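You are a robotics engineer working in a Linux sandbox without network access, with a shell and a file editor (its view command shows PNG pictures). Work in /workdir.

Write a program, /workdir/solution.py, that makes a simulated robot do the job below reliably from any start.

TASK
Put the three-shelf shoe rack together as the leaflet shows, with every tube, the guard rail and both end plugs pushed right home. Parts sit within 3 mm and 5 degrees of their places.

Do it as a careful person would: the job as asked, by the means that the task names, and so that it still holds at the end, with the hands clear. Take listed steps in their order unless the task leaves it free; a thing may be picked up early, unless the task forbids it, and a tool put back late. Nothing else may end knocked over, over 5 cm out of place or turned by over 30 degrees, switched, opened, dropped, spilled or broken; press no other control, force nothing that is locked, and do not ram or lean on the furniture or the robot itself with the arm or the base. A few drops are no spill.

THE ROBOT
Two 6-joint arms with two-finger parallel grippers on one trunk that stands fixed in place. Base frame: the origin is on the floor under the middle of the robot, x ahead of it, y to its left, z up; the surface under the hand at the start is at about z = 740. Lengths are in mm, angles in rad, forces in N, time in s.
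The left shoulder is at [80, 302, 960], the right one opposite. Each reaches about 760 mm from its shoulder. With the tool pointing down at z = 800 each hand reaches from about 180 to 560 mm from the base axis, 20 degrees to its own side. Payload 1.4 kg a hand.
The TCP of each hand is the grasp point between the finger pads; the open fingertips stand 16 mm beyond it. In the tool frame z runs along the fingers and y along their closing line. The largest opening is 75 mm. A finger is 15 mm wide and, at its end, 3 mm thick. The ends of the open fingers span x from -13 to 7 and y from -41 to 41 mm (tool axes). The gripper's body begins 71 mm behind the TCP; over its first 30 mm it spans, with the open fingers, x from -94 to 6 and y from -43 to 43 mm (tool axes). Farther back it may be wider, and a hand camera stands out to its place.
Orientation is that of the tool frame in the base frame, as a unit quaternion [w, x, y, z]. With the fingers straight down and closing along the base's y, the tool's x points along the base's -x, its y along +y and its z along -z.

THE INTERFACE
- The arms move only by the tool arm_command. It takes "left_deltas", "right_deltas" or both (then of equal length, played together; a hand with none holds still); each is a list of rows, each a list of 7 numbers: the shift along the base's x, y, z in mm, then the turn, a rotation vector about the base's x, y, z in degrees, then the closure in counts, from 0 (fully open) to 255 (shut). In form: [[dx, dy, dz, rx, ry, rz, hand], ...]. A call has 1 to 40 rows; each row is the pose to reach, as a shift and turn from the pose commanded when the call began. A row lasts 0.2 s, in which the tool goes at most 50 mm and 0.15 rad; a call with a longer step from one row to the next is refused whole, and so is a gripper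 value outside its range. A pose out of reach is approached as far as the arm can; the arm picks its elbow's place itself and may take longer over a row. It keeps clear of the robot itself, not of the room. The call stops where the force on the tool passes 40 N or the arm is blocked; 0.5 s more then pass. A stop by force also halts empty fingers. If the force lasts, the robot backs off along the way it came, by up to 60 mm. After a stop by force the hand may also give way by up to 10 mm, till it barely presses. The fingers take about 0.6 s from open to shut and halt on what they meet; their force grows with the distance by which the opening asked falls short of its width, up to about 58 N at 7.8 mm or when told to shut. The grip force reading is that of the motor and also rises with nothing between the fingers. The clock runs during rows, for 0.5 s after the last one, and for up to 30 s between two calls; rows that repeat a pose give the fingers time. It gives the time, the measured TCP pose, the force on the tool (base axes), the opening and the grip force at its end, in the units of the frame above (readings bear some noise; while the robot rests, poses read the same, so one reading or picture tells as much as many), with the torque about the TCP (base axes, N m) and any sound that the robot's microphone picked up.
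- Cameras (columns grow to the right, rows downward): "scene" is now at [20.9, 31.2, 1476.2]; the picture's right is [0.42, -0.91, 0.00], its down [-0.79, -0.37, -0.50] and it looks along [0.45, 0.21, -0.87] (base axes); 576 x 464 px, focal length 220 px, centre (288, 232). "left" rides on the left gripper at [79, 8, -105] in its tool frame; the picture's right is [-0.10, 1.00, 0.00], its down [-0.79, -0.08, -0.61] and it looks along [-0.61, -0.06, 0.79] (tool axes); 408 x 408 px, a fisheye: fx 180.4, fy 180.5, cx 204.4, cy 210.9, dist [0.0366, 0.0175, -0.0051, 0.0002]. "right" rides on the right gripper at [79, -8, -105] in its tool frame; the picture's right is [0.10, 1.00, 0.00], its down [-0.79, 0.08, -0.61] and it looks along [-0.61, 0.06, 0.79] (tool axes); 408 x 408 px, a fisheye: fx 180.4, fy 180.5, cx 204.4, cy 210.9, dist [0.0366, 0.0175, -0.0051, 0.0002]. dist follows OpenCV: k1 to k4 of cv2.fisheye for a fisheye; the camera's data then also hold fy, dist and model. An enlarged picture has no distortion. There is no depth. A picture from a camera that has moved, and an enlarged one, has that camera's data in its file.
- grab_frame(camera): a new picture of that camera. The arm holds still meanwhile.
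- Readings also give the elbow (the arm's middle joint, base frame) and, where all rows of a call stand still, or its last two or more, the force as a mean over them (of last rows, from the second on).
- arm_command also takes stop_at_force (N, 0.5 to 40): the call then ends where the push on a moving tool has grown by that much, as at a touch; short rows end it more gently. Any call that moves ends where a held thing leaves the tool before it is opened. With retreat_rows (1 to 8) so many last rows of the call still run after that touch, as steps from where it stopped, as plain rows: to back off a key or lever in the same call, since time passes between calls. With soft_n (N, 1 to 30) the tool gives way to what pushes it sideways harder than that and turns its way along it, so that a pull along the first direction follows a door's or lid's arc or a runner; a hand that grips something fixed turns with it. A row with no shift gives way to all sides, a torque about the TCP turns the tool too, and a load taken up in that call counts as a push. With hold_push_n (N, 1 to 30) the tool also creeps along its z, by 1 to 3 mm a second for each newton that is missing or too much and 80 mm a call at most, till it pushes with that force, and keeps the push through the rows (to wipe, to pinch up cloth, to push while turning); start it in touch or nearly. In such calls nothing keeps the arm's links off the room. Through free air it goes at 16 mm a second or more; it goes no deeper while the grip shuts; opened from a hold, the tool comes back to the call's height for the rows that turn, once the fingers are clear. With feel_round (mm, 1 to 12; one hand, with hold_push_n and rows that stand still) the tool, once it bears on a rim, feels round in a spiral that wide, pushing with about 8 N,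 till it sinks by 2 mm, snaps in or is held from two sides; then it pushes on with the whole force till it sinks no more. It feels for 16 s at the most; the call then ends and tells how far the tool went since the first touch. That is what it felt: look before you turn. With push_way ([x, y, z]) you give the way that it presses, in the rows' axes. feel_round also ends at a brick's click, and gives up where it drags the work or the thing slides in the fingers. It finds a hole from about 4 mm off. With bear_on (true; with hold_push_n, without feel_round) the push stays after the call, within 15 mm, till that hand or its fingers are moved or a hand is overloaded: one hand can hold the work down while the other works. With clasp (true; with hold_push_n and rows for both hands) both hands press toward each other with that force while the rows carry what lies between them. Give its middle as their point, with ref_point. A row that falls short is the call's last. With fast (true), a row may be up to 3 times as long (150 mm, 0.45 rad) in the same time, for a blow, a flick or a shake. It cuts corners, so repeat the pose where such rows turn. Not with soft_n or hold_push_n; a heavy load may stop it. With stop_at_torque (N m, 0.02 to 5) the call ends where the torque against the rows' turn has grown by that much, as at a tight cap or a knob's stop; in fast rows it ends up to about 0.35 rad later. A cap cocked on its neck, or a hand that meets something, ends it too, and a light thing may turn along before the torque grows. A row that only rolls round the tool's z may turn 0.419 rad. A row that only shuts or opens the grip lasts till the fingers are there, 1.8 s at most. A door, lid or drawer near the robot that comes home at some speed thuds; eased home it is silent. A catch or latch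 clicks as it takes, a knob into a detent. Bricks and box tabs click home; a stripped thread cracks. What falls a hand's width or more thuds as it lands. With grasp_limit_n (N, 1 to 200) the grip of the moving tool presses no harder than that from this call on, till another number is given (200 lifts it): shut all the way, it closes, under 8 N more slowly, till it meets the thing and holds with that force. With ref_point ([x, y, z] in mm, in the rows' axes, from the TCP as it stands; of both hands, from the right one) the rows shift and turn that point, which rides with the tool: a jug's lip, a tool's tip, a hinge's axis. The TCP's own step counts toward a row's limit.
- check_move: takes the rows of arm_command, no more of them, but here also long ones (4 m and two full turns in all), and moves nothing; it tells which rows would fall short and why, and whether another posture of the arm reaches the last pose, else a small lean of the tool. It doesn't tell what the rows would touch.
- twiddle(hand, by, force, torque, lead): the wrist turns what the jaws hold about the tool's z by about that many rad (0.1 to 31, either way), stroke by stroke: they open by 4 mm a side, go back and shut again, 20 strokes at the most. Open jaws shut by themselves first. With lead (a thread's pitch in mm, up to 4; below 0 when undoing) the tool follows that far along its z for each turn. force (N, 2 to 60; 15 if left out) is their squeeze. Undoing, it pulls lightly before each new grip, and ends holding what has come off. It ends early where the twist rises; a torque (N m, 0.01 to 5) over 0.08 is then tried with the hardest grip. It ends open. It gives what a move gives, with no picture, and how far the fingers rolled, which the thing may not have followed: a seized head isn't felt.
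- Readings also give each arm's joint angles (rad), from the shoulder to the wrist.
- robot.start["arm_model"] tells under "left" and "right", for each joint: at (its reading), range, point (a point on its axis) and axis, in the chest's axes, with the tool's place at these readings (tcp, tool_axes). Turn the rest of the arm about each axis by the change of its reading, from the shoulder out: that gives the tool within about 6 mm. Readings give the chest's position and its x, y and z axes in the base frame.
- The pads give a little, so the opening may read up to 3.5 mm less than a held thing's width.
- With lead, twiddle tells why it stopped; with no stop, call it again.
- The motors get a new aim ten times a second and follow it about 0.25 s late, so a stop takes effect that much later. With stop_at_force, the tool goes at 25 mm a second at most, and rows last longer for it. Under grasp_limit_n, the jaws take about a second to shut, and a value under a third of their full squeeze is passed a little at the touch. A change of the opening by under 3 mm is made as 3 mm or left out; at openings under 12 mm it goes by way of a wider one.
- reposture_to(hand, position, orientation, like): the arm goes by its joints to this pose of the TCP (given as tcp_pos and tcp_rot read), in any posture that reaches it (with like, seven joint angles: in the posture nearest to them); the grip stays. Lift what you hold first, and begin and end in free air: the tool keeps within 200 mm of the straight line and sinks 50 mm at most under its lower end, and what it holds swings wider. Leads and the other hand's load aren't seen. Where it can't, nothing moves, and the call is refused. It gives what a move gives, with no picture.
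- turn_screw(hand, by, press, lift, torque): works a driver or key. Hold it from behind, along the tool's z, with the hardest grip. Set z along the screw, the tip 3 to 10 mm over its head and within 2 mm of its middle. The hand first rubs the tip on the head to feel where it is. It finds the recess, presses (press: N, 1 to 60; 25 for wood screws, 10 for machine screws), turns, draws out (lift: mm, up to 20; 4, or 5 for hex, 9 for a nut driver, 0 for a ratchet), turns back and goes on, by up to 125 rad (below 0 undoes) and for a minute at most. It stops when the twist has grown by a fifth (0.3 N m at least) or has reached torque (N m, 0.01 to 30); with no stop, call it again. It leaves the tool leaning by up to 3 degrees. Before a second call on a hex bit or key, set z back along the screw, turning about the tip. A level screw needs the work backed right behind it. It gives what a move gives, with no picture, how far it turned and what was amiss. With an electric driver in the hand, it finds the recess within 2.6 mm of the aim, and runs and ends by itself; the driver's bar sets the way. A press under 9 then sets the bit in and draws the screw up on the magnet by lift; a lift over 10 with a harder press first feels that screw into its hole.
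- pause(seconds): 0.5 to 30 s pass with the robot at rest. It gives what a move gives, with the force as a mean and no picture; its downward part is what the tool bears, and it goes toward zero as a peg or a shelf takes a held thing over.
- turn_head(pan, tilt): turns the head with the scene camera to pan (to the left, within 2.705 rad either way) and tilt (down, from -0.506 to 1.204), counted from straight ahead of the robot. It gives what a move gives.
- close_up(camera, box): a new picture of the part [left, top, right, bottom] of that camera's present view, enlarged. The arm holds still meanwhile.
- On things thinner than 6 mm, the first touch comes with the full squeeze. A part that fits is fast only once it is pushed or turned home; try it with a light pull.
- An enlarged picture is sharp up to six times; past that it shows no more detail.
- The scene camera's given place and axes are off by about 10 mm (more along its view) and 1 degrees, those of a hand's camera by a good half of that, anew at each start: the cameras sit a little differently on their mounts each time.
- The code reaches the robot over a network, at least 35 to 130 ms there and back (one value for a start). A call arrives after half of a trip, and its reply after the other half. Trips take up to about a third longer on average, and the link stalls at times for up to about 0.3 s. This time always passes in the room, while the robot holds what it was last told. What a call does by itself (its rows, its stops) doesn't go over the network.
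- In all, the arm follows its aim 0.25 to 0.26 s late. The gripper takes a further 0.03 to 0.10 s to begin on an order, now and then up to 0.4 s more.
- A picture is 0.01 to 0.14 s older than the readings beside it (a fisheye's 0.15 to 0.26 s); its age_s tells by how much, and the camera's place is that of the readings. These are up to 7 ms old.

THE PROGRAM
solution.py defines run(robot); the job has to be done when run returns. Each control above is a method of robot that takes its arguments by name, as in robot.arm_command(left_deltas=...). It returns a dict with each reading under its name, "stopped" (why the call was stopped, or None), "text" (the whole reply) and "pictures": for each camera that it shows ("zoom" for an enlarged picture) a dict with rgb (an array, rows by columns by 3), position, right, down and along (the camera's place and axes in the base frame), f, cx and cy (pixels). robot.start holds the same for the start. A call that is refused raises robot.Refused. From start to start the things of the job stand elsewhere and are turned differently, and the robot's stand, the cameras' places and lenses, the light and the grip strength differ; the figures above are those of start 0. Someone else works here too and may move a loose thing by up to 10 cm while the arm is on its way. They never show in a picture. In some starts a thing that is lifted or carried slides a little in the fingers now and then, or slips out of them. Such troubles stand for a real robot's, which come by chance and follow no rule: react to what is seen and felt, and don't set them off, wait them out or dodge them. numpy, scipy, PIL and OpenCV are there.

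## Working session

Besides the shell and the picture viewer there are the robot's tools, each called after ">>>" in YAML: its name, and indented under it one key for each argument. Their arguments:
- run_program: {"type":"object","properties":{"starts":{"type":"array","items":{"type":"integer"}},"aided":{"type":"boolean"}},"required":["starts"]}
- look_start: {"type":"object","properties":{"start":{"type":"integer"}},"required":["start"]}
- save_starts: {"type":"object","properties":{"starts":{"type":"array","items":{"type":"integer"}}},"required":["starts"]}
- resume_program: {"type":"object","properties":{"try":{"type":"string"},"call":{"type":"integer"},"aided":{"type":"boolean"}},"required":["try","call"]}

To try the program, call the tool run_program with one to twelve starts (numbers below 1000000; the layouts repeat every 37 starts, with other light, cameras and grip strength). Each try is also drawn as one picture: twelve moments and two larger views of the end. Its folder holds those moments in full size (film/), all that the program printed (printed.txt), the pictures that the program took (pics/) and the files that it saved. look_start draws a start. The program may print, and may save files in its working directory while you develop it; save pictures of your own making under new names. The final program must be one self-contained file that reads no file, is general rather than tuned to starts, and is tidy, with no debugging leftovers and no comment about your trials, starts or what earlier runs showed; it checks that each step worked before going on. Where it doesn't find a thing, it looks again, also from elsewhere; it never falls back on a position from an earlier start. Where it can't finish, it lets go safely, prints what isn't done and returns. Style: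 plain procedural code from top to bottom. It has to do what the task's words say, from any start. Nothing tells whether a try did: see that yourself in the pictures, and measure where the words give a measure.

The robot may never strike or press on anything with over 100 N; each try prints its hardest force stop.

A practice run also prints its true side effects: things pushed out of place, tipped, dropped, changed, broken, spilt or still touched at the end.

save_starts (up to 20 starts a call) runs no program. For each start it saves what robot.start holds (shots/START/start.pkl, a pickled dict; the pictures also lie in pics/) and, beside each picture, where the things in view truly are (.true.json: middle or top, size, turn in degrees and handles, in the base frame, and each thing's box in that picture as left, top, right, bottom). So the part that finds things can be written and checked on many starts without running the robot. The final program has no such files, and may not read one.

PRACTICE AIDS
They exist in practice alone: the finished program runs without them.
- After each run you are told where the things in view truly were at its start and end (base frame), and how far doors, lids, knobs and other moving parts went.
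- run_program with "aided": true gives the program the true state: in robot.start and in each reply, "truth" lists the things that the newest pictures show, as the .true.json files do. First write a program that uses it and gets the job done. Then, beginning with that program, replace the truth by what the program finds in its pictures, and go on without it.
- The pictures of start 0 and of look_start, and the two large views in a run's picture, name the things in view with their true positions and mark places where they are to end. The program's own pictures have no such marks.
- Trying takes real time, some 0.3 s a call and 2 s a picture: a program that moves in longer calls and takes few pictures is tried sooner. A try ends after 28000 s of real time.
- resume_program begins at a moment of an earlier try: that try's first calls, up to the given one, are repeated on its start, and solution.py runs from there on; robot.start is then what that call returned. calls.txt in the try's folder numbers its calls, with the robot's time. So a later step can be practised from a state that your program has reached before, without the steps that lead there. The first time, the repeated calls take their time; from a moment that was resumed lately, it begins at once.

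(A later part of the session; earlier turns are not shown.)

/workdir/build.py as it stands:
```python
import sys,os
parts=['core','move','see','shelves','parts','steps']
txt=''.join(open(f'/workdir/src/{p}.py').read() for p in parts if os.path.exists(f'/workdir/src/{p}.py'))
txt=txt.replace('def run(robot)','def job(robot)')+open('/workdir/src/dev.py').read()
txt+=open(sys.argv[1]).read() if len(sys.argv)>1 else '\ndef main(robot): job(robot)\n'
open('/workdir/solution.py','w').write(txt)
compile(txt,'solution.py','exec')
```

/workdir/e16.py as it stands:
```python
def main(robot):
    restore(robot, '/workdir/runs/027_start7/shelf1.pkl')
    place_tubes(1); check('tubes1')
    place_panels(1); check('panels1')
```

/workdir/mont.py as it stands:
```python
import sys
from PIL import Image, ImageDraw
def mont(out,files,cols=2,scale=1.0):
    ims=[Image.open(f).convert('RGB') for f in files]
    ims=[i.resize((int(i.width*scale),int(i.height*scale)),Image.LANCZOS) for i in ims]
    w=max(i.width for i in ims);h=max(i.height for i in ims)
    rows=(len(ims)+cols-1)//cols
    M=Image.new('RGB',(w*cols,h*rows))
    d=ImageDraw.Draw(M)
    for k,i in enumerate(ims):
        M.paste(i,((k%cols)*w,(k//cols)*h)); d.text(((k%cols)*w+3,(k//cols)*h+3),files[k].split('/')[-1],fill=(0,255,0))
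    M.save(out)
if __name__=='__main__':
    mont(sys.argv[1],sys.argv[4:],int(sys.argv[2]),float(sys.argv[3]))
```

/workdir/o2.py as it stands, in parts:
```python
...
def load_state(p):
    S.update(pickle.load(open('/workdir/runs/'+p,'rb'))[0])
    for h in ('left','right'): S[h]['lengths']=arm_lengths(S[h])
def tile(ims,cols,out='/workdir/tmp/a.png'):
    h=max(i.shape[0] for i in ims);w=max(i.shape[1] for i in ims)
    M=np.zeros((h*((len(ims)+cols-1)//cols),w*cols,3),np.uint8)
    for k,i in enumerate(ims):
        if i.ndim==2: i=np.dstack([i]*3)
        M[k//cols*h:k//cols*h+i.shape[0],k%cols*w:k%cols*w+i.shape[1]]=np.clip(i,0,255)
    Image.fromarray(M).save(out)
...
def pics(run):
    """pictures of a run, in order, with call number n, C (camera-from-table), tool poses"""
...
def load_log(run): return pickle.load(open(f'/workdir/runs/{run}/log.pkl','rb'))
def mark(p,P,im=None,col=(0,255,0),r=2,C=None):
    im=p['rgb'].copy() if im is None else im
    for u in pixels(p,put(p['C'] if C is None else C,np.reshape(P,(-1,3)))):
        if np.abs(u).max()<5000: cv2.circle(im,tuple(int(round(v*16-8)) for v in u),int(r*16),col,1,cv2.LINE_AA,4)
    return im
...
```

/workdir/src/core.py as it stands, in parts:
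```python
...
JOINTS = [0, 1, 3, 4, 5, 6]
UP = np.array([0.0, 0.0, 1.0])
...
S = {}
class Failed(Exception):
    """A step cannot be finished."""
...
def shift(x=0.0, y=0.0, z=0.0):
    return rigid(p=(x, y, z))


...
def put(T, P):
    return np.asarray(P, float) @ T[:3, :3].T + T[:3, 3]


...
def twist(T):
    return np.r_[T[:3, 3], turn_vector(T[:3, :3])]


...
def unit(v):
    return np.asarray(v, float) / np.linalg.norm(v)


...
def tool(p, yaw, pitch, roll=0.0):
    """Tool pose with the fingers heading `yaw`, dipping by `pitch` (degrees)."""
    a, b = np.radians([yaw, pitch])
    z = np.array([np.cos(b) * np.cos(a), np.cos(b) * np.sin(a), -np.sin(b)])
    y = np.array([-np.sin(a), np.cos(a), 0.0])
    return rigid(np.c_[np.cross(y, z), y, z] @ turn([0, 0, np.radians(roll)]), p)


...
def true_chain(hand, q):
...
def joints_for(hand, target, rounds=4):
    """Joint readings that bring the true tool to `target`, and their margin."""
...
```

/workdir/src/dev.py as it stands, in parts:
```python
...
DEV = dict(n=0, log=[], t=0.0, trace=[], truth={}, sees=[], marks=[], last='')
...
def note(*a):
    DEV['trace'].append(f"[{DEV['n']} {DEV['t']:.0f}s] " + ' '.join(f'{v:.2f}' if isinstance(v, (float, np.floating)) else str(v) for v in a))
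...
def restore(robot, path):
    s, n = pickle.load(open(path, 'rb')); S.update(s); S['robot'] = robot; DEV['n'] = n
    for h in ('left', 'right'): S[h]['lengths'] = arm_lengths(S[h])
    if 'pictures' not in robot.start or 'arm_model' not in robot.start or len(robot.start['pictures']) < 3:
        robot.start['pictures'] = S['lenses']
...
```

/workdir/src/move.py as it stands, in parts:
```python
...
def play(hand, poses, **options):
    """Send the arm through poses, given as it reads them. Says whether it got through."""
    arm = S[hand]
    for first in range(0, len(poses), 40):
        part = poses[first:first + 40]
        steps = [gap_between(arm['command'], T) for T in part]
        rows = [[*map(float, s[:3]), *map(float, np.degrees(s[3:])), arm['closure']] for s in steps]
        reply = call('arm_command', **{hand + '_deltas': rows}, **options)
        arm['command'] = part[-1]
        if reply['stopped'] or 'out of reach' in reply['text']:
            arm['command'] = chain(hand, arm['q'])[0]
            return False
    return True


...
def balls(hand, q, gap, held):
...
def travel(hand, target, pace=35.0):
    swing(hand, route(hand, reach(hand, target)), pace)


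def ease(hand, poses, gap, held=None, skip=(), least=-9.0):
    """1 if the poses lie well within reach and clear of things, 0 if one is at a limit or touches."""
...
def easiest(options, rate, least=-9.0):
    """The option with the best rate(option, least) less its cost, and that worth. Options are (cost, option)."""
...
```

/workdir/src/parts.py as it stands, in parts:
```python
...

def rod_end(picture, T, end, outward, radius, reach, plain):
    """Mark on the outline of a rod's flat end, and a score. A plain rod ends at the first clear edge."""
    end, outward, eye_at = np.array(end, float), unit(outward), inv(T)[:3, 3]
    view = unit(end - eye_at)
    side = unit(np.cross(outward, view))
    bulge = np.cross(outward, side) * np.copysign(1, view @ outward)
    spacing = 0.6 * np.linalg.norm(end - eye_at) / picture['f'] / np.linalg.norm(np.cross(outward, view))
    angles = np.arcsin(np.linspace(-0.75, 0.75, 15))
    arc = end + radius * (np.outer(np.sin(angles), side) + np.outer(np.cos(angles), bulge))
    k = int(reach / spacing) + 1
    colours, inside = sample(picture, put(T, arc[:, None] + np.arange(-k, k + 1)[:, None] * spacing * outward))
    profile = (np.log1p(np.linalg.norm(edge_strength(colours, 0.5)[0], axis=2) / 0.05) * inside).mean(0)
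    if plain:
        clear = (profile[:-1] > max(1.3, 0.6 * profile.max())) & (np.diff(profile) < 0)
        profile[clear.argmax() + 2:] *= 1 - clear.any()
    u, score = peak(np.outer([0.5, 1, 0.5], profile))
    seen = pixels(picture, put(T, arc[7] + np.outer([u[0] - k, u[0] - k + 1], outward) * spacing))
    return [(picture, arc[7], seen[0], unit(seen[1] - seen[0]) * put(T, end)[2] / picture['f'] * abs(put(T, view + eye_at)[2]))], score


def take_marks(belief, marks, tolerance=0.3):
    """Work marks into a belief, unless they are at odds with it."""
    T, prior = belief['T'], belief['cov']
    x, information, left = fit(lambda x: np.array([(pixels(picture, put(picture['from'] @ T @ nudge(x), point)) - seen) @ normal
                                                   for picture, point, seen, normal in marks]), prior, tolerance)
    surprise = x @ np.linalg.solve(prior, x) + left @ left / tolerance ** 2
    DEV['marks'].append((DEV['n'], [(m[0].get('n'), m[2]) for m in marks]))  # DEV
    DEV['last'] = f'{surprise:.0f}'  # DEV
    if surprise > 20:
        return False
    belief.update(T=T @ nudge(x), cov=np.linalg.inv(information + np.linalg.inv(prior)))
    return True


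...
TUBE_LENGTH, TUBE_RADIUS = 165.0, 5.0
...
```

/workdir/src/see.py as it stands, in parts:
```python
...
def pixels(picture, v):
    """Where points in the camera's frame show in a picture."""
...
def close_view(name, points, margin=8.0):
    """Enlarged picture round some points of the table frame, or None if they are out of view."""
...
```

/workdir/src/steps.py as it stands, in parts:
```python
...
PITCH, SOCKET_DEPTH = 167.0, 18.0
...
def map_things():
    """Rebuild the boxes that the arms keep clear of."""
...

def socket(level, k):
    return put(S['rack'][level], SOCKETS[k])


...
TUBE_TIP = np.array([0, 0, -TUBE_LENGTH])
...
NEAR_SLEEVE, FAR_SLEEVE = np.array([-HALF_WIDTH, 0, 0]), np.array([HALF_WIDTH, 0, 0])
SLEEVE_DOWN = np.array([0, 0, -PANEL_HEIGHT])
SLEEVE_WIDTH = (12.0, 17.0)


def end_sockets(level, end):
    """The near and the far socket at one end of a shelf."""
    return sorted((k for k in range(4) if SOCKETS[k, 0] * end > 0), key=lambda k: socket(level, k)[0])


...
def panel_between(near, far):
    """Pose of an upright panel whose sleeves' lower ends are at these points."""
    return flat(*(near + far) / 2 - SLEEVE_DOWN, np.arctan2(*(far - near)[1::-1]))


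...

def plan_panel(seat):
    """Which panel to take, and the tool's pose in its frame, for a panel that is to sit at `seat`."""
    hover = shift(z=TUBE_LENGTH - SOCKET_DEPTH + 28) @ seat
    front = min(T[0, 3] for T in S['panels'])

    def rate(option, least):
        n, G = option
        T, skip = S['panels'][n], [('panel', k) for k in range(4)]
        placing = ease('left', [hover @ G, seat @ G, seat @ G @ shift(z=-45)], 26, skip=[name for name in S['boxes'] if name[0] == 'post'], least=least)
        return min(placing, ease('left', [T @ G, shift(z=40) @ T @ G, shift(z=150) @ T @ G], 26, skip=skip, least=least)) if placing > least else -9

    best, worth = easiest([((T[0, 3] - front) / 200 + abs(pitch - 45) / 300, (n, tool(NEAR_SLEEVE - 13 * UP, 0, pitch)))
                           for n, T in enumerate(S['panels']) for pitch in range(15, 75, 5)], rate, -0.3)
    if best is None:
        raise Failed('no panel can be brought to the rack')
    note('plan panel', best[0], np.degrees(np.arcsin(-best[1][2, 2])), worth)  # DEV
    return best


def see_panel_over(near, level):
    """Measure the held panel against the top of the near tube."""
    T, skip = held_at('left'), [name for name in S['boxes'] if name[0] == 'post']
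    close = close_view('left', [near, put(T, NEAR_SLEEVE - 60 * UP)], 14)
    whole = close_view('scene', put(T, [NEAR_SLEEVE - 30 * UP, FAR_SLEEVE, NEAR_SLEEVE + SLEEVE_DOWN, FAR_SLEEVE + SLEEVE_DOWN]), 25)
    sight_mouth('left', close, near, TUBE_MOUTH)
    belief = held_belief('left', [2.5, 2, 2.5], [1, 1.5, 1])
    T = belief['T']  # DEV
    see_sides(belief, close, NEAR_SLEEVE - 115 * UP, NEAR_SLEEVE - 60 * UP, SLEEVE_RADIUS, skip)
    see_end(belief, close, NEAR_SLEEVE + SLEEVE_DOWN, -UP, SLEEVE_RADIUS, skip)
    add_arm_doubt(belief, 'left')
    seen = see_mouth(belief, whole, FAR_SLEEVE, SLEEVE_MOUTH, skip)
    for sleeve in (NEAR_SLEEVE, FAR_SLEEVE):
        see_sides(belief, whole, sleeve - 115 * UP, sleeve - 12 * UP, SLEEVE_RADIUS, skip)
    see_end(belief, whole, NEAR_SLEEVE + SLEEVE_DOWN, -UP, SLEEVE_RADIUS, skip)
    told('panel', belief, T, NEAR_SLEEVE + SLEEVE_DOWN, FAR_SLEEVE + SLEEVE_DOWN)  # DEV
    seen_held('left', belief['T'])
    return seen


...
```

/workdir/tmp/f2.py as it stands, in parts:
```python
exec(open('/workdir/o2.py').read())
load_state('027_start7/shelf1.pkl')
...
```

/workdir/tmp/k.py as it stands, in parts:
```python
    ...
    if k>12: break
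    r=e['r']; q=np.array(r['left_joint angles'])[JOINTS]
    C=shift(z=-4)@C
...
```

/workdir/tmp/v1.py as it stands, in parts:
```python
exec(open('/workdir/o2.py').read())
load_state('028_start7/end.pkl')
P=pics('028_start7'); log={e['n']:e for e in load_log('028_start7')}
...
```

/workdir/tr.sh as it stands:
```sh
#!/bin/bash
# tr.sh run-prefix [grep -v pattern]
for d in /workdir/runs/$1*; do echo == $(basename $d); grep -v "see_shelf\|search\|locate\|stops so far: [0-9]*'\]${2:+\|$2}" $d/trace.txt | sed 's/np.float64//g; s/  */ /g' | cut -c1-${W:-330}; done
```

```bash
cd /workdir; cat > tmp/v2.py <<'E'
src_=open('/workdir/o2.py').read(); exec(src_)
load_state('028_start7/end.pkl')
import re
f=open('/workdir/src/parts.py').read(); f=f[f.index('def rod_end'):f.index('def take_marks')].replace("    if plain:","    print(np.round(profile[::max(1,len(profile)//60)],1))\n    if plain:"); exec(f)
P=pics('028_start7'); log={e['n']:e for e in load_log('028_start7')}
np.set_printoptions(linewidth=400)
for p in P:
    if p['n'] in (273,274,292,301,312):
        for m in (p['n'],p['n']+1):
            for tag,T,T0 in log[m].get('told',[]):
                mk,sc=rod_end(p,p['from']@T0,TUBE_TIP,-UP,5,25,True); print(p['n'],mk[0][2],sc)
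E
python3 tmp/v2.py | sed 's/  */ /g'
```

```text
[0.4 0.6 0.6 0.7 0.5 0.8 0.7 0.7 0.6 0.6 0.8 0.7 0.3 0.4 0.4 0.5 0.6 1. 0.8 0.8 0.7 0.5 0.7 0.7 0.8 0.7 0.7 0.9 0.9 0.9 0.7 0.7 0.7 0.7 0.5 0.6 0.5 0.5 0.5 0.5 0.4 0.4 0.5 0.6 0.5 0.5 0.4 0.6 1.2 1.8 2.2 1.7 1.6 2.3 2.5 2.2 2.1 2.2 2.3 2. 1.7 1.8 1.9 2.3 2.9 2.9 2.5 1.9 1.7 1.5 0.9 0.4 0.1 0. 0. 0. 0. 0. 0. 0. 0. 0. 0. 0. 0. ]
273 [203.63 90.57] 2.171300172805786
[0.7 0.9 2.1 2. 0.8 0.4 0.4 0.3 0.3 0.3 0.4 0.4 0.4 0.4 0.5 0.5 0.4 0.3 0.4 0.3 0.4 0.4 0.4 0.4 0.4 0.4 0.5 0.3 0.3 0.4 0.5 0.3 0.3 0.3 0.4 0.4 0.4 0.5 0.7 1. 1.6 2.3 2. 2. 1.9 2.1 2. 1.9 1.9 1.8 1.5 1.8 2.5 4. 1.8 1. 1.1 0.5 0.5 0.4 0.4 0.4 0.4 0.4 0.3 0.3 0.4 0.3]
274 [238.4 414.29] 3.9961133003234863
[0.4 0.5 0.3 0.3 0.4 0.4 0.4 0.4 0.5 0.4 0.4 0.3 0.4 0.4 0.4 0.4 0.4 0.5 0.5 0.4 0.4 0.4 0.4 0.5 0.4 0.4 0.5 0.4 0.4 0.4 0.3 0.4 0.4 0.4 0.5 0.8 1.8 1.9 0.8 0.4 0.4 0.5 1.5 1.8 2.4 2.1 2.1 2.2 2.1 2. 1.7 1.8 2.4 3.2 2.2 1.4 1.2 0.7 0.6 0.8 1. 1.1 1.1 1.2 0.9 1.1 1.4]
292 [304.26 384.67] 2.2638237476348877
[0.3 0.5 0.4 0.5 0.4 0.5 0.4 0.4 0.5 0.4 0.5 0.5 0.4 0.4 0.5 0.6 1.5 2. 0.7 0.4 0.4 0.3 0.4 0.3 0.3 0.4 0.3 0.3 0.4 0.3 0.3 0.3 0.4 0.3 0.3 0.3 0.3 0.3 0.2 0.4 0.3 0.6 1.4 1.9 2.4 2. 2. 2.1 2.3 2.1 2. 1.8 2.1 3.6 3.3 1.8 1.2 0.9 1. 1.1 0.9 0.9 1.1 1. 1. ]
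301 [309.55 398.35] 2.43798565864563
[0.3 0.4 0.3 0.6 0.5 0.8 1.7 0.6 0.4 0.3 0.4 0.4 0.4 0.4 0.4 0.4 0.4 0.9 1.1 0.7 0.6 0.6 0.4 0.3 0.5 0.3 0.4 0.3 0.3 0.2 0.4 0.3 0.3 0.3 0.3 0.2 0.3 0.3 0.3 0.3 0.3 0.3 0.4 0.9 2.1 2.3 2.2 2.1 2.1 2.3 2.3 2.1 1.9 2.1 3.1 3.7 1.7 1.2 0.9 0.9 0.9 1. 1. 1.2 1.2]
312 [309. 397.95] 2.436781167984009
```

```bash
cd /workdir; sed -i 's/clear = (profile\[:-1\] > max(1.3, 0.6 \* profile.max()))/clear = (profile[:-1] > 1.35)/' src/parts.py; grep -n "clear = " src/parts.py; python3 build.py e16.py
```

```text
64:        clear = (profile[:-1] > 1.35) & (np.diff(profile) < 0)
```

>>> resume_program:
  try: "027_start7"
  call: 260
  aided: true

```text
start 7: the program ran to its end; ended at 568 s after 90 calls; force stops 0; side effects: none; picture: runs/029_start7/film.png
truly, at the start (base frame, mm): printed rack shelf middle [645.0, 340.0, 759.0], turned -90.0 degrees; printed rack shelf middle [550.0, 750.0, 759.0], turned 0.0 degrees; printed rack shelf middle [550.0, -70.0, 759.0], turned 0.0 degrees; upright rack tube middle [409.0, 294.0, 833.0], turned -90.0 degrees; upright rack tube middle [409.0, 243.0, 833.0], turned -90.0 degrees; upright rack tube middle [409.0, 191.0, 833.0], turned -90.0 degrees; upright rack tube middle [409.0, 138.0, 833.0], turned -90.0 degrees; upright rack tube middle [465.0, 294.0, 833.0], turned -90.0 degrees; upright rack tube middle [465.0, 242.0, 833.0], turned -90.0 degrees; upright rack tube middle [465.0, 191.0, 833.0], turned -90.0 degrees; upright rack tube middle [465.0, 138.0, 833.0], turned -90.0 degrees; stiff rack panel middle [359.0, 465.0, 812.0], turned -90.0 degrees; stiff rack panel middle [396.0, 465.0, 812.0], turned -90.0 degrees; stiff rack panel middle [433.0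, 465.0, 812.0], turned -90.0 degrees; stiff rack panel middle [470.0, 465.0, 812.0], turned -90.0 degrees; rack end plug middle [359.0, 260.0, 766.0], turned -90.0 degrees
truly, at the end (base frame, mm): printed rack shelf middle [631.0, 302.0, 759.0], turned -90.0 degrees; printed rack shelf middle [631.0, 303.0, 926.0], turned -90.0 degrees; printed rack shelf middle [550.0, -70.0, 759.0], turned 0.0 degrees; upright rack tube middle [515.0, 513.0, 842.0], turned 14.0 degrees; upright rack tube middle [516.0, 514.0, 1009.0], turned -75.0 degrees; upright rack tube middle [744.0, 515.0, 1009.0], turned -60.0 degrees; upright rack tube middle [518.0, 90.0, 1009.0], turned -99.0 degrees; upright rack tube middle [746.0, 92.0, 1009.0], turned -157.0 degrees; stiff rack panel middle [633.0, 91.0, 839.0], turned -180.0 degrees; stiff rack panel middle [630.0, 514.0, 839.0], turned -180.0 degrees; stiff rack panel middle [433.0, 465.0, 812.0], turned -90.0 degrees; stiff rack panel middle [470.0, 465.0, 812.0], turned -90.0 degrees; bent guard rail middle [321.0, 340.0, 792.0], turned -90.0 degrees; small red t-shirt middle [521.0, -315.0, 776.0], its own corners (two of the hem, then the upper outer ends) [[525.0, -394.0, 745.0], [517.0, -322.0, 745.0], [619.0, -266.0, 745.0], [444.0, -370.0, 745.0]], the middle of its top edge [544.0, -231.0, 749.0], 20% lying open; washing basket middle [530.0, -318.0, 785.0], turned 0.0 degrees
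Traceback (most recent call last):
  File "solution.py", line 1794, in run
    try: main(robot)
         ~~~~^^^^^^^
  File "solution.py", line 1828, in main
    place_panels(1); check('panels1')
    ~~~~~~~~~~~~^^^
  File "solution.py", line 1652, in place_panels
    if place_panel(level, end):
       ~~~~~~~~~~~^^^^^^^^^^^^
  File "solution.py", line 1626, in place_panel
    n, G = plan_panel(seat)
           ~~~~~~~~~~^^^^^^
  File "solution.py", line 1575, in plan_panel
    raise Failed('no panel can be brought to the rack')
<run_path>.Failed: no panel can be brought to the rack
```

```bash
cd /workdir; ./tr.sh 029
```

```text
== 029_start7
[260 0s] plan tube 1 3 (45, 10) 0.40
[263 424s] there left sides 2.2 s1|left end 3.9 s0 turn [ 0.99 0.6 -0. ] moved [-0.77 1.11 -1.35] sd [1.5 1.1 0.5]
[274 444s] tube sight -1.00 [-7. -7. 0.]|left sides 2.3 s2|left end -1.0 s- NO|scene sides 1.9 s8|scene end 3.5 s0 turn [-0.66 1.31 0.32] moved [-3.08 9.47 -1.54] sd [0.8 2.2 1.6]
[280 454s] insert [-0.98 0.48 -2.92] [ 1.67 -0.17 -6.27]
[281 456s] deeper [ 5.24 -1.57 -18.44]
[284 461s] plan tube 1 1 (45, 10) 0.34
[287 468s] there left sides 1.7 s14|left end 3.5 s0 turn [-0.74 0.22 0. ] moved [-0.7 -1.5 -0.15] sd [1.7 1. 0.6]
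[299 487s] tube sight 0.64 [2.97 1.14 0. ]|left sides 2.1 s5|left end 2.6 s2|scene sides 1.6 s15|scene end 1.9 s1 turn [0.15 0.46 0.05] moved [-4.69 -0.52 0.4 ] sd [1. 0.3 0.6]
[300 489s] missed by left [ 0.56 -0.94 4.22] [ 0.06 -0.62 -0.1 ]
[303 494s] insert [-0.6 -0.29 0.55] [ -0.38 0.75 -11.81]
[304 496s] deeper [ 3.04 2.04 -18.33]
[307 501s] plan tube 1 2 (32, 45) 0.98
[310 506s] there left sides 1.5 s2|left end 3.8 s0 turn [-0.41 0.14 -0. ] moved [ 0.01 -0.58 -1.3 ] sd [1.8 0.7 0.8]
[318 517s] tube sight 0.84 [-0.62 -0.9 0. ]|left sides 1.7 s0|left end 3.5 s1|scene sides 2.1 s0|scene end 1.4 s2 turn [ 0.29 1.18 -0. ] moved [-3.28 1.83 -0.27] sd [0.8 0.2 1. ]
[320 523s] insert [-0.45 -0.42 -0.31] [ 0.24 -0.26 -12.41]
[321 525s] deeper [ 3.1 -2.21 -18.97]
[324 529s] plan tube 1 0 (32, 45) 0.94
[327 534s] there left sides 1.5 s8|left end 3.9 s0 turn [-0.1 0.24 -0. ] moved [-0.4 0.01 -1.08] sd [2. 0.5 0.8]
[338 550s] tube sight 0.79 [-0.27 -0.61 0. ]|left sides 1.8 s0|left end 3.2 s0|scene sides 1.2 s2|scene end 2.5 s0 turn [0.1 1.12 0. ] moved [-3.32 -0.24 -0.29] sd [0.7 0.4 0.7]
[341 556s] insert [ 0.35 -0.53 1.71] [ 0.31 0.59 -11.72]
[342 559s] deeper [ 2.05 1.94 -19.08]
[347 567s] shelf [634.93 291.53 759. ] -89.67
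[347 567s] TRUE printed rack shelf [634.47 291.35 759. ] yaw -90.18 tilt 0 [740.0, 778.0]
[347 567s] shelf [634.93 291.53 926. ] -89.67
[347 567s] TRUE printed rack shelf [634.47 292.35 926. ] yaw -90.18 tilt 0 [907.0, 945.0]
[347 567s] post 1 3 [-1.44 0.2 -0. ]
[347 567s] post 1 1 [ 0.32 0.41 -0. ]
[347 567s] post 1 2 [-1.25 0.22 -0. ]
[347 567s] post 1 0 [ 0.52 1.44 -0. ]
[347 567s] TRUE stiff rack panel [635.82 80.35 839. ] yaw -180.18 tilt 0 [778.0, 900.0]
[347 567s] TRUE stiff rack panel [634.12 503.35 839. ] yaw -180.18 tilt 0 [778.0, 900.0]
[347 567s] CHECK tubes1 at call 347
[349 567s] post scene mouth 1.00 s1 turn [0. 0. 0.] moved [ 0.66 -1.56 0. ] sd [0.5 0.3 0. ]
[350 567s] post scene mouth 1.00 s0 turn [0. 0. 0.] moved [-1.15 0.64 -0. ] sd [0.6 0.3 0. ]
[350 567s] Traceback (most recent call last):
 File "solution.py", line 1794, in run
 try: main(robot)
 ~~~~^^^^^^^
 File "solution.py", line 1828, in main
 place_panels(1); check('panels1')
 ~~~~~~~~~~~~^^^
 File "solution.py", line 1652, in place_panels
 if place_panel(level, end):
 ~~~~~~~~~~~^^^^^^^^^^^^
 File "solution.py", line 1626, in place_panel
 n, G = plan_panel(seat)
 ~~~~~~~~~~^^^^^^
 File "solution.py", line 1575, in plan_panel
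 raise Failed('no panel can be brought to the rack')
<run_path>.Failed: no panel can be brought to the rack
```

```bash
cd /workdir; cat > tmp/f3.py <<'E'
exec(open('/workdir/o2.py').read())
load_state('029_start7/tubes1.pkl')
print([twist(T) for T in S['panels']], S['board'])
for end in (-1,1):
  ks=end_sockets(1,end); seat=panel_between(*[socket(1,k) for k in ks]); hover = shift(z=TUBE_LENGTH - SOCKET_DEPTH + 28) @ seat
  print(twist(seat))
  for depth in (13,30,50):
   for pitch in range(10,50,5):
    G=tool(NEAR_SLEEVE - depth * UP, 0, pitch); row=[]
    for P in [hover @ G, seat @ G, seat @ G @ shift(z=-45)]:
        e=ease('left',[P],26,skip=[name for name in S['boxes'] if name[0] == 'post']); row.append(f"{e:.2f} m{joints_for('left',P)[1]:.2f} {S['nearest']}")
    if end==1:
      for T in S['panels']:
        for P in [T @ G, shift(z=150) @ T @ G]:
          e=ease('left',[P],26,skip=[('panel', k) for k in range(4)]); row.append(f"{e:.2f} m{joints_for('left',P)[1]:.2f} {S['nearest']}")
    if depth==13 or pitch in (20,30): print(depth,pitch,' | '.join(row).replace('np.int64',''))
E
python3 tmp/f3.py
```

```text
[array([436.21, 454.04, 873.  ,   0.  ,   0.  ,   1.56]), array([473.83, 454.38, 873.  ,   0.  ,   0.  ,   1.56])] (np.float64(309.6330628090996), np.float64(485.0346964251664), np.float64(102.2900352177104), np.float64(583.942110972997))
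[ 633.71  502.93 1067.      0.      0.      0.01]
13 10 1.00 m0.62 (('post', 1, (0)), (13)) | 1.00 m0.95 (('post', 1, (0)), (7)) | 1.00 m0.87 (('post', 1, (0)), (7))
13 15 1.00 m0.43 (('post', 1, (0)), (13)) | 1.00 m0.98 (('post', 1, (0)), (7)) | 1.00 m0.91 (('post', 1, (0)), (7))
13 20 1.00 m0.23 (('post', 1, (0)), (13)) | 1.00 m1.01 (('post', 1, (0)), (7)) | 1.00 m0.94 (('post', 1, (0)), (7))
13 25 0.33 m0.03 (('post', 1, (0)), (13)) | 1.00 m1.04 (('post', 1, (0)), (7)) | 1.00 m0.99 (('post', 1, (0)), (7))
13 30 -1.41 m-0.18 (('post', 1, (0)), (13)) | 1.00 m1.01 (('post', 1, (0)), (7)) | 1.00 m1.03 (('post', 1, (0)), (7))
13 35 -3.17 m-0.39 (('post', 1, (0)), (7)) | 1.00 m0.85 (('post', 1, (0)), (7)) | 1.00 m0.87 (('post', 1, (0)), (7))
13 40 -4.95 m-0.60 (('post', 1, (0)), (7)) | 1.00 m0.68 (('post', 1, (0)), (7)) | 1.00 m0.68 (('post', 1, (0)), (7))
13 45 -6.73 m-0.82 (('post', 1, (0)), (7)) | 1.00 m0.51 (('post', 1, (0)), (7)) | 1.00 m0.48 (('post', 1, (0)), (7))
30 20 1.00 m0.36 (('post', 1, (0)), (13)) | 1.00 m1.01 (('post', 1, (0)), (9)) | 1.00 m0.94 (('post', 1, (0)), (9))
30 30 -0.23 m-0.04 (('post', 1, (0)), (13)) | 1.00 m1.08 (('post', 1, (0)), (9)) | 1.00 m1.03 (('post', 1, (0)), (9))
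50 20 1.00 m0.51 (('post', 1, (0)), (13)) | 1.00 m1.01 (('post', 1, (0)), (9)) | 1.00 m0.94 (('post', 1, (0)), (9))
50 30 1.00 m0.12 (('post', 1, (0)), (13)) | 1.00 m1.08 (('post', 1, (0)), (9)) | 1.00 m1.03 (('post', 1, (0)), (9))
[ 636.16   80.14 1067.      0.      0.      0.01]
13 10 1.00 m0.59 (('post', 1, (2)), (13)) | 1.00 m0.89 (('post', 1, (2)), (8)) | 1.00 m0.81 (('post', 1, (2)), (8)) | -4.50 m-0.55 (('rack', 1), (5)) | -4.68 m-0.57 (('post', 1, (2)), (5)) | -4.10 m-0.50 (('rack', 1), (6)) | -5.36 m-0.66 (('rack', 1), (13))
13 15 1.00 m0.40 (('post', 1, (2)), (13)) | 1.00 m0.92 (('post', 1, (2)), (8)) | 1.00 m0.85 (('post', 1, (2)), (8)) | -2.70 m-0.33 (('rack', 1), (6)) | -3.29 m-0.41 (('post', 1, (2)), (5)) | -2.25 m-0.28 (('rack', 1), (6)) | -3.83 m-0.47 (('rack', 1), (13))
13 20 1.00 m0.20 (('post', 1, (2)), (13)) | 1.00 m0.95 (('post', 1, (2)), (8)) | 1.00 m0.88 (('post', 1, (2)), (8)) | -1.23 m-0.15 (('rack', 1), (6)) | -2.17 m-0.27 (('rack', 1), (13)) | -1.98 m-0.10 (('rack', 1), (6)) | -2.64 m-0.33 (('rack', 1), (13))
13 25 0.09 m-0.00 (('post', 1, (2)), (13)) | 1.00 m0.98 (('post', 1, (2)), (8)) | 1.00 m0.93 (('post', 1, (2)), (8)) | -0.07 m-0.01 (('rack', 1), (6)) | -1.30 m-0.17 (('rack', 1), (13)) | -1.89 m0.03 (('rack', 1), (6)) | -1.76 m-0.22 (('rack', 1), (13))
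13 30 -1.65 m-0.21 (('post', 1, (2)), (13)) | 1.00 m0.98 (('post', 1, (2)), (8)) | 1.00 m0.97 (('post', 1, (2)), (8)) | 0.20 m0.10 (('rack', 1), (6)) | -0.65 m-0.09 (('rack', 1), (22)) | -1.15 m0.14 (('rack', 1), (6)) | -1.12 m-0.14 (('rack', 1), (13))
13 35 -3.42 m-0.42 (('post', 1, (2)), (8)) | 1.00 m0.82 (('post', 1, (2)), (8)) | 1.00 m0.84 (('post', 1, (2)), (8)) | 0.57 m0.19 (('rack', 1), (6)) | -0.16 m-0.03 (('rack', 1), (22)) | -0.42 m0.22 (('rack', 1), (6)) | -0.65 m-0.09 (('rack', 1), (22))
13 40 -5.20 m-0.64 (('post', 1, (2)), (8)) | 1.00 m0.65 (('post', 1, (2)), (8)) | 1.00 m0.65 (('post', 1, (2)), (8)) | 1.00 m0.27 (('rack', 1), (6)) | 0.20 m0.02 (('rack', 1), (22)) | -0.27 m0.29 (('rack', 1), (8)) | -0.32 m-0.05 (('rack', 1), (22))
13 45 -6.98 m-0.85 (('post', 1, (2)), (8)) | 1.00 m0.48 (('post', 1, (2)), (8)) | 1.00 m0.45 (('post', 1, (2)), (8)) | 1.00 m0.34 (('rack', 1), (6)) | 0.47 m0.05 (('rack', 1), (22)) | -0.28 m0.35 (('rack', 1), (8)) | -0.09 m-0.02 (('rack', 1), (22))
30 20 1.00 m0.33 (('post', 1, (2)), (13)) | 1.00 m0.95 (('post', 1, (2)), (10)) | 1.00 m0.88 (('post', 1, (2)), (10)) | -1.24 m-0.15 (('rack', 1), (6)) | -1.63 m-0.21 (('rack', 1), (13)) | -1.98 m-0.10 (('rack', 1), (6)) | -2.07 m-0.26 (('rack', 1), (13))
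30 30 -0.48 m-0.07 (('post', 1, (2)), (13)) | 1.00 m1.02 (('post', 1, (2)), (10)) | 1.00 m0.97 (('post', 1, (2)), (10)) | -0.09 m0.10 (('rack', 1), (6)) | -0.09 m-0.02 (('rack', 1), (22)) | -2.03 m0.14 (('rack', 1), (6)) | -0.53 m-0.07 (('rack', 1), (13))
50 20 1.00 m0.48 (('post', 1, (2)), (13)) | 1.00 m0.95 (('post', 1, (2)), (10)) | 1.00 m0.88 (('post', 1, (2)), (10)) | -1.24 m-0.15 ('board', (13)) | -1.21 m-0.15 (('rack', 1), (22)) | -1.84 m-0.10 (('rack', 1), (6)) | -1.45 m-0.18 (('rack', 1), (22))
50 30 0.85 m0.09 (('post', 1, (2)), (13)) | 1.00 m1.02 (('post', 1, (2)), (10)) | 1.00 m0.97 (('post', 1, (2)), (10)) | -0.11 m0.10 (('rack', 1), (6)) | 0.54 m0.06 (('rack', 1), (22)) | -2.22 m0.14 (('rack', 1), (6)) | 0.13 m0.01 (('rack', 1), (22))
```

```bash
cd /workdir; python3 - <<'E'
s=open('/workdir/src/steps.py').read()
old=s[s.index("def plan_panel(seat):"):s.index("def see_panel_over(")]
new='''def plan_panel(seat):
    """Which panel to take, and the tool's pose in its frame, for a panel that is to sit at `seat`."""
    hover = shift(z=TUBE_LENGTH - SOCKET_DEPTH + PANEL_HOVER) @ seat
    rear = max(T[0, 3] for T in S['panels'])

    def rate(option, least):
        n, G = option
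        T = S['panels'][n]
        placing = ease('left', [hover @ G, seat @ G, seat @ G @ shift(z=-45)], 26, skip=[name for name in S['boxes'] if name[0] == 'post'], least=least)
        return min(placing, ease('left', [T @ G, shift(z=35) @ T @ G, T @ G @ shift(z=-45)], 26, skip=[('panel', n)], least=least)) if placing > least else -9

    grips = [(abs(pitch - 45) / 300 + depth / 400 - yaw / 100, tool(NEAR_SLEEVE - depth * UP, yaw, pitch) @ shift(z=yaw / 4))
             for pitch in range(20, 70, 5) for depth in (13, 35, 50, 62) for yaw in (0, -8, -15)]
    best, worth = easiest([(cost + (rear - T[0, 3]) / 600, (n, G)) for n, T in enumerate(S['panels']) for cost, G in grips], rate, -0.5)
    if best is None:
        raise Failed('no panel can be brought to the rack')
    note('plan panel', best[0], np.degrees(np.arcsin(-best[1][2, 2])), np.degrees(np.arctan2(best[1][1, 2], best[1][0, 2])), best[1][:3, 3], worth)  # DEV
    return best


'''
s=s.replace(old,new).replace("SLEEVE_WIDTH = (12.0, 17.0)","SLEEVE_WIDTH = (12.0, 17.0)\nPANEL_HOVER = 22.0")
open('/workdir/src/steps.py','w').write(s)
E
cat > tmp/f3.py <<'E'
exec(open('/workdir/o2.py').read())
import time
for f,level in (('024_start7/tubes0.pkl',0),('029_start7/tubes1.pkl',1)):
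  for dx,dr in ((0,0),(-50,-50),(-100,-100),(-150,-130)):
    load_state(f)
    for kind in ('panels','tubes','loose'): S[kind]=[shift(x=dx)@T for T in S[kind]]
    S['rail']=shift(x=dx)@S['rail']; S['rack']=[shift(x=dr)@T for T in S['rack']]; S['board']=np.array(S['board'])+[dx,dx,0,0]; map_things()
    for end in (1,-1):
        ks=end_sockets(level,end); seat=panel_between(*[socket(level,k) for k in ks]); t=time.time()
        try: n,G=plan_panel(seat)
        except Failed: print('fail'); continue
        print(level,dx,end,round(S['panels'][n][0,3]-dx),DEV['trace'][-1],round(time.time()-t,1)); del S['panels'][n]; S['walls'].append((level,end)); map_things()
E
python3 tmp/f3.py
```

```text
0 0 1 474 [0 0s] plan panel 3 55.00 -8.00 [-115.24    0.16  -11.36] 0.09 1.5
0 0 -1 436 [0 0s] plan panel 2 50.00 0.00 [-114.1    0.   -13. ] 0.13 1.1
0 -50 1 474 [0 0s] plan panel 3 55.00 -8.00 [-115.24    0.16  -11.36] 0.09 1.6
0 -50 -1 436 [0 0s] plan panel 2 55.00 0.00 [-114.1    0.   -13. ] 0.13 1.2
0 -100 1 474 [0 0s] plan panel 3 55.00 -8.00 [-115.24    0.16  -11.36] 0.09 1.7
0 -100 -1 436 [0 0s] plan panel 2 55.00 0.00 [-114.1    0.   -13. ] 0.13 1.3
0 -150 1 474 [0 0s] plan panel 3 55.00 -8.00 [-115.24    0.16  -11.36] 0.09 1.8
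0 -150 -1 436 [0 0s] plan panel 2 55.00 0.00 [-114.1    0.   -13. ] 0.13 1.2
1 0 1 436 [0 0s] plan panel 0 25.00 -15.00 [-117.38    0.88  -11.42] 0.07 0.6
1 0 -1 474 [0 0s] plan panel 0 20.00 -15.00 [-117.5     0.91  -11.72] -0.29 0.3
1 -50 1 436 [0 0s] plan panel 0 30.00 -8.00 [-115.82    0.24  -12.  ] 0.10 0.7
1 -50 -1 474 [0 0s] plan panel 0 25.00 -15.00 [-117.38    0.88  -11.42] -0.12 0.3
1 -100 1 436 [0 0s] plan panel 0 35.00 -8.00 [-115.72    0.23  -11.85] 0.11 0.8
1 -100 -1 474 [0 0s] plan panel 0 25.00 -15.00 [-117.38    0.88  -11.42] -0.21 0.4
1 -150 1 436 [0 0s] plan panel 0 40.00 -15.00 [-116.87    0.74  -10.59] 0.12 0.9
1 -150 -1 474 [0 0s] plan panel 0 35.00 -15.00 [-117.07    0.8   -47.85] 0.22 0.4
```

```bash
cd /workdir; python3 - <<'E'
s=open('/workdir/src/steps.py').read()
s=s.replace("T @ G @ shift(z=-45)], 26, skip=[('panel', n)], least=least))","T @ G @ shift(z=-45)], 26, skip=named('panel'), least=least))")
s=s.replace("[name for name in S['boxes'] if name[0] == 'post']","named('post')").replace("[('panel', k) for k in range(4)]","named('panel')")
s=s.replace('''def socket(level, k):''','''def named(kind):
    return [name for name in S['boxes'] if name[0] == kind]


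def socket(level, k):''')
open('/workdir/src/steps.py','w').write(s)
s=open('/workdir/tmp/f3.py').read()
s=s.replace("; del S['panels']","""
        for P in (S['panels'][n]@G, shift(z=35)@S['panels'][n]@G, S['panels'][n]@G@shift(z=-45), shift(z=169)@seat@G): e=ease('left',[P],26,skip=named('panel')+named('post')); print('     ',round(e,2),round(joints_for('left',P)[1],2),S['nearest'],end='')
        print(); del S['panels']""")
open('/workdir/tmp/f3.py','w').write(s)
E
python3 tmp/f3.py | sed 's/np.int64//g'
```

```text
0 0 1 399 [0 0s] plan panel 0 55.00 0.00 [-114.1    0.   -13. ] 0.75 0.5
      1.0 0.44 (('tube', 2), (8))      1.0 0.44 (('tube', 2), (25))      1.0 0.34 (('tube', 2), (25))      1.0 0.15 (('tube', 3), (17))
0 0 -1 362 [0 0s] plan panel 0 50.00 0.00 [-114.1    0.   -13. ] 0.76 0.4
      1.0 0.37 ('rail', (17))      1.0 0.37 ('rail', (17))      1.0 0.24 ('rail', (17))      1.0 0.35 (('post', 0, (0)), (7))
0 -50 1 436 [0 0s] plan panel 2 65.00 0.00 [-114.1    0.   -13. ] 0.84 0.2
      1.0 0.55 (('tube', 2), (8))      1.0 0.55 (('tube', 2), (25))      1.0 0.48 (('tube', 2), (24))      1.0 0.12 (('tube', 3), (17))
0 -50 -1 399 [0 0s] plan panel 0 50.00 0.00 [-114.1    0.   -13. ] 0.83 0.2
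      1.0 0.36 (('tube', 2), (8))      1.0 0.36 (('tube', 2), (25))      1.0 0.23 (('tube', 2), (25))      1.0 0.61 (('post', 0, (0)), (7))
0 -100 1 436 [0 0s] plan panel 2 65.00 0.00 [-114.1    0.   -13. ] 0.84 0.2
      1.0 0.56 (('tube', 2), (8))      1.0 0.56 (('tube', 2), (25))      1.0 0.48 (('tube', 2), (24))      1.0 0.27 (('tube', 3), (17))
0 -100 -1 399 [0 0s] plan panel 0 50.00 0.00 [-114.1    0.   -13. ] 0.83 0.2
      1.0 0.34 (('tube', 2), (8))      1.0 0.34 (('tube', 2), (25))      1.0 0.18 (('tube', 2), (25))      1.0 0.63 (('post', 0, (0)), (7))
0 -150 1 436 [0 0s] plan panel 2 65.00 0.00 [-114.1    0.   -13. ] 0.84 0.2
      1.0 0.58 (('tube', 2), (8))      1.0 0.58 (('tube', 2), (25))      1.0 0.48 (('tube', 2), (24))      1.0 0.29 (('tube', 3), (17))
0 -150 -1 399 [0 0s] plan panel 0 55.00 0.00 [-114.1    0.   -13. ] 0.81 0.2
      1.0 0.4 (('tube', 2), (8))      1.0 0.4 (('tube', 2), (25))      1.0 0.23 (('tube', 2), (25))      1.0 0.5 (('post', 0, (0)), (7))
1 0 1 436 [0 0s] plan panel 0 25.00 -15.00 [-117.38    0.88  -11.42] 0.69 0.4
      1.0 0.38 ('board', (13))      1.0 0.38 (('rack', 1), (26))      1.0 0.24 ('rail', (13))      1.0 0.18 (('post', 1, (2)), (13))
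1 0 -1 474 [0 0s] plan panel 0 20.00 -15.00 [-117.5     0.91  -11.72] -0.29 0.3
      -0.02 0.3 (('rack', 1), (6))      0.66 0.3 (('rack', 1), (25))      0.77 0.21 (('rack', 1), (6))      0.39 0.04 (('post', 1, (0)), (13))
1 -50 1 436 [0 0s] plan panel 0 30.00 -15.00 [-117.24    0.84  -11.12] 0.70 0.5
      1.0 0.47 (('rack', 1), (6))      1.0 0.47 (('rack', 1), (26))      1.0 0.23 ('rail', (13))      1.0 0.18 (('post', 1, (2)), (13))
1 -50 -1 474 [0 0s] plan panel 0 25.00 -15.00 [-117.38    0.88  -11.42] -0.12 0.4
      0.13 0.38 (('rack', 1), (6))      0.61 0.38 (('rack', 1), (25))      1.0 0.21 (('rack', 1), (6))      0.13 0.01 (('post', 1, (0)), (13))
1 -100 1 436 [0 0s] plan panel 0 40.00 -8.00 [-115.62    0.21  -33.71] 0.75 0.4
      1.0 0.38 (('rack', 1), (6))      1.0 0.38 (('rack', 1), (26))      1.0 0.18 (('rack', 1), (6))      1.0 0.11 (('post', 1, (2)), (13))
1 -100 -1 474 [0 0s] plan panel 0 25.00 -15.00 [-117.38    0.88  -11.42] -0.21 0.4
      0.04 0.39 (('rack', 1), (6))      0.61 0.39 (('rack', 1), (25))      0.58 0.07 (('rack', 1), (6))      1.0 0.12 (('post', 1, (0)), (13))
1 -150 1 474 [0 0s] plan panel 1 35.00 -15.00 [-117.07    0.8   -10.85] 0.78 0.3
      1.0 0.46 (('rack', 1), (26))      1.0 0.46 (('rack', 1), (25))      1.0 0.19 (('rack', 1), (26))      1.0 0.24 ('pole', (3))
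1 -150 -1 436 [0 0s] plan panel 0 40.00 -8.00 [-115.62    0.21  -48.71] 0.29 0.4
      1.0 0.3 (('panel', 0), (7))      1.0 0.3 (('rack', 1), (6))      0.51 0.06 (('rack', 1), (6))      0.96 0.11 (('post', 1, (0)), (7))
```

```bash
cd /workdir; cat > e17.py <<'E'
def shot(tag):
    T, _, points, _ = true_chain('left', S['left']['q'])
    p = close_view('scene', np.vstack([points[3], T[:3, 3], put(T, [84, 0, -112]), put(T, [-90, 0, -150])]), 60)
    im = p['rgb'].copy(); c, r = balls('left', S['left']['q'], S['left']['gap'], None)
    for P, rr in zip(put(p['from'], c), r):
        u = pixels(p, P); cv2.circle(im, tuple(int(v) for v in u), int(rr * p['f'] / P[2]), (0, 255, 0), 1)
    cv2.imwrite(tag + '.png', im[..., ::-1])
def main(robot):
    restore(robot, '/workdir/runs/027_start7/shelf1.pkl')
    travel('left', tool([380, 340, 1000], 75, 25)); shot('a')
    travel('left', tool([380, 100, 1050], 40, 25)); shot('b')
    travel('left', tool([520, 100, 1050], -20, 10)); shot('c')
    travel('left', tool([380, 240, 1050], -70, 10)); shot('d')
E
python3 build.py e17.py
```

```text
(no output)
```

>>> resume_program:
  try: "027_start7"
  call: 260

```text
start 7: the program ran to its end; ended at 432 s after 8 calls; force stops 0; side effects: none; picture: runs/030_start7/film.png
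truly, at the start (base frame, mm): printed rack shelf middle [645.0, 340.0, 759.0], turned -90.0 degrees; printed rack shelf middle [550.0, 750.0, 759.0], turned 0.0 degrees; printed rack shelf middle [550.0, -70.0, 759.0], turned 0.0 degrees; upright rack tube middle [409.0, 294.0, 833.0], turned -90.0 degrees; upright rack tube middle [409.0, 243.0, 833.0], turned -90.0 degrees; upright rack tube middle [409.0, 191.0, 833.0], turned -90.0 degrees; upright rack tube middle [409.0, 138.0, 833.0], turned -90.0 degrees; upright rack tube middle [465.0, 294.0, 833.0], turned -90.0 degrees; upright rack tube middle [465.0, 242.0, 833.0], turned -90.0 degrees; upright rack tube middle [465.0, 191.0, 833.0], turned -90.0 degrees; upright rack tube middle [465.0, 138.0, 833.0], turned -90.0 degrees; stiff rack panel middle [359.0, 465.0, 812.0], turned -90.0 degrees; stiff rack panel middle [396.0, 465.0, 812.0], turned -90.0 degrees; stiff rack panel middle [433.0, 465.0, 812.0], turned -90.0 degrees; stiff rack panel middle [470.0, 465.0, 812.0], turned -90.0 degrees; rack end plug middle [359.0, 260.0, 766.0], turned -90.0 degrees
truly, at the end (base frame, mm): printed rack shelf middle [628.0, 303.0, 759.0], turned -90.0 degrees; printed rack shelf middle [628.0, 303.0, 926.0], turned -90.0 degrees; printed rack shelf middle [550.0, -70.0, 759.0], turned 0.0 degrees; upright rack tube middle [513.0, 514.0, 842.0], turned 14.0 degrees; upright rack tube middle [465.0, 294.0, 833.0], turned -90.0 degrees; upright rack tube middle [465.0, 242.0, 833.0], turned -90.0 degrees; upright rack tube middle [465.0, 191.0, 833.0], turned -90.0 degrees; upright rack tube middle [465.0, 138.0, 833.0], turned -90.0 degrees; stiff rack panel middle [629.0, 91.0, 839.0], turned -180.0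 degrees; stiff rack panel middle [627.0, 515.0, 839.0], turned -180.0 degrees; stiff rack panel middle [433.0, 465.0, 812.0], turned -90.0 degrees; stiff rack panel middle [470.0, 465.0, 812.0], turned -90.0 degrees; bent guard rail middle [321.0, 340.0, 792.0], turned -90.0 degrees; rack parts board middle [395.0, 340.0, 759.0], turned -90.0 degrees; small red t-shirt middle [521.0, -315.0, 776.0], its own corners (two of the hem, then the upper outer ends) [[525.0, -394.0, 745.0], [517.0, -322.0, 745.0], [619.0, -266.0, 745.0], [444.0, -370.0, 745.0]], the middle of its top edge [544.0, -231.0, 749.0], 20% lying open; washing basket middle [530.0, -318.0, 785.0], turned 0.0 degrees
```

```bash
cd /workdir; ./tr.sh 030; python3 mont.py tmp/a.png 2 0.9 runs/030_start7/[abcd].png
```

```text
== 030_start7
```

View /workdir/tmp/a.png

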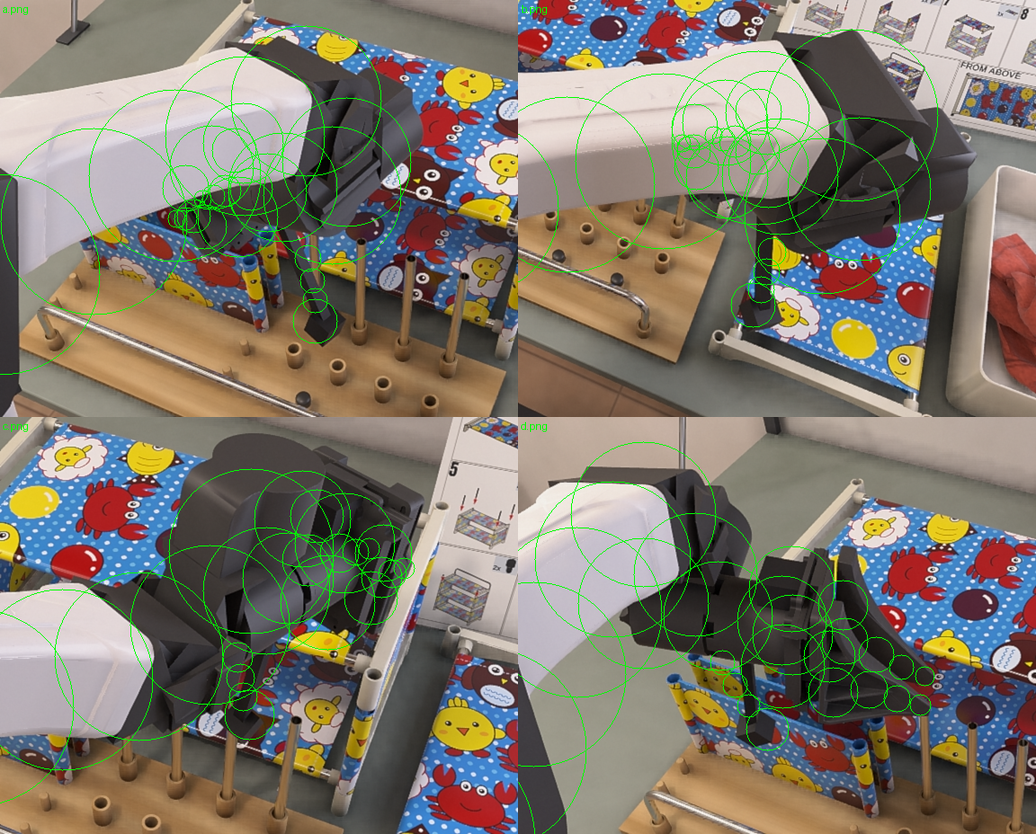

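```bash
cd /workdir; cat > tmp/v3.py <<'E'
exec(open('/workdir/o2.py').read())
load_state('030_start7/end.pkl')
P=pics('030_start7'); L=load_log('030_start7')
ims=[]
for p,e in zip(P,[e for e in L if 'r' in e and e['name']=='arm_command']):
    q=np.array(e['r']['left_joint angles'])[JOINTS]
    T,axes,points,_=true_chain('left',q)
    c=put(T,[-44,0,-166.3]); print((points[4]-c)@axes[4], np.linalg.norm(points[4]-c), (points[3]-c)@axes[3])
    a=unit(points[4]-c); u=unit(np.cross(a,axes[3]))
    im=p['rgb'].copy()
    for d in (40,85):
        t=np.linspace(0,6.28,40)[:,None]; mark(p,c+d*a+31*(np.cos(t)*u+np.sin(t)*axes[3]),im,r=0.7)
    for d in (-40,40):
        t=np.linspace(0,6.28,40)[:,None]; mark(p,points[3]+(d-(points[3]-c)@axes[3])*axes[3]+33*(np.cos(t)*u+np.sin(t)*a),im,(255,0,0),r=0.7)
    ims.append(cv2.resize(im,None,fx=0.85,fy=0.85,interpolation=cv2.INTER_AREA))
tile(ims,2)
E
python3 tmp/v3.py
```

```text
39.57291921589418 39.57297492321784 -0.038802193795521155
39.5754416504745 39.57549028720496 -0.03780455235415005
39.48904960506759 39.48913943958362 -0.08172906949016277
39.474653337085535 39.47465624117628 0.017298665703148086
```

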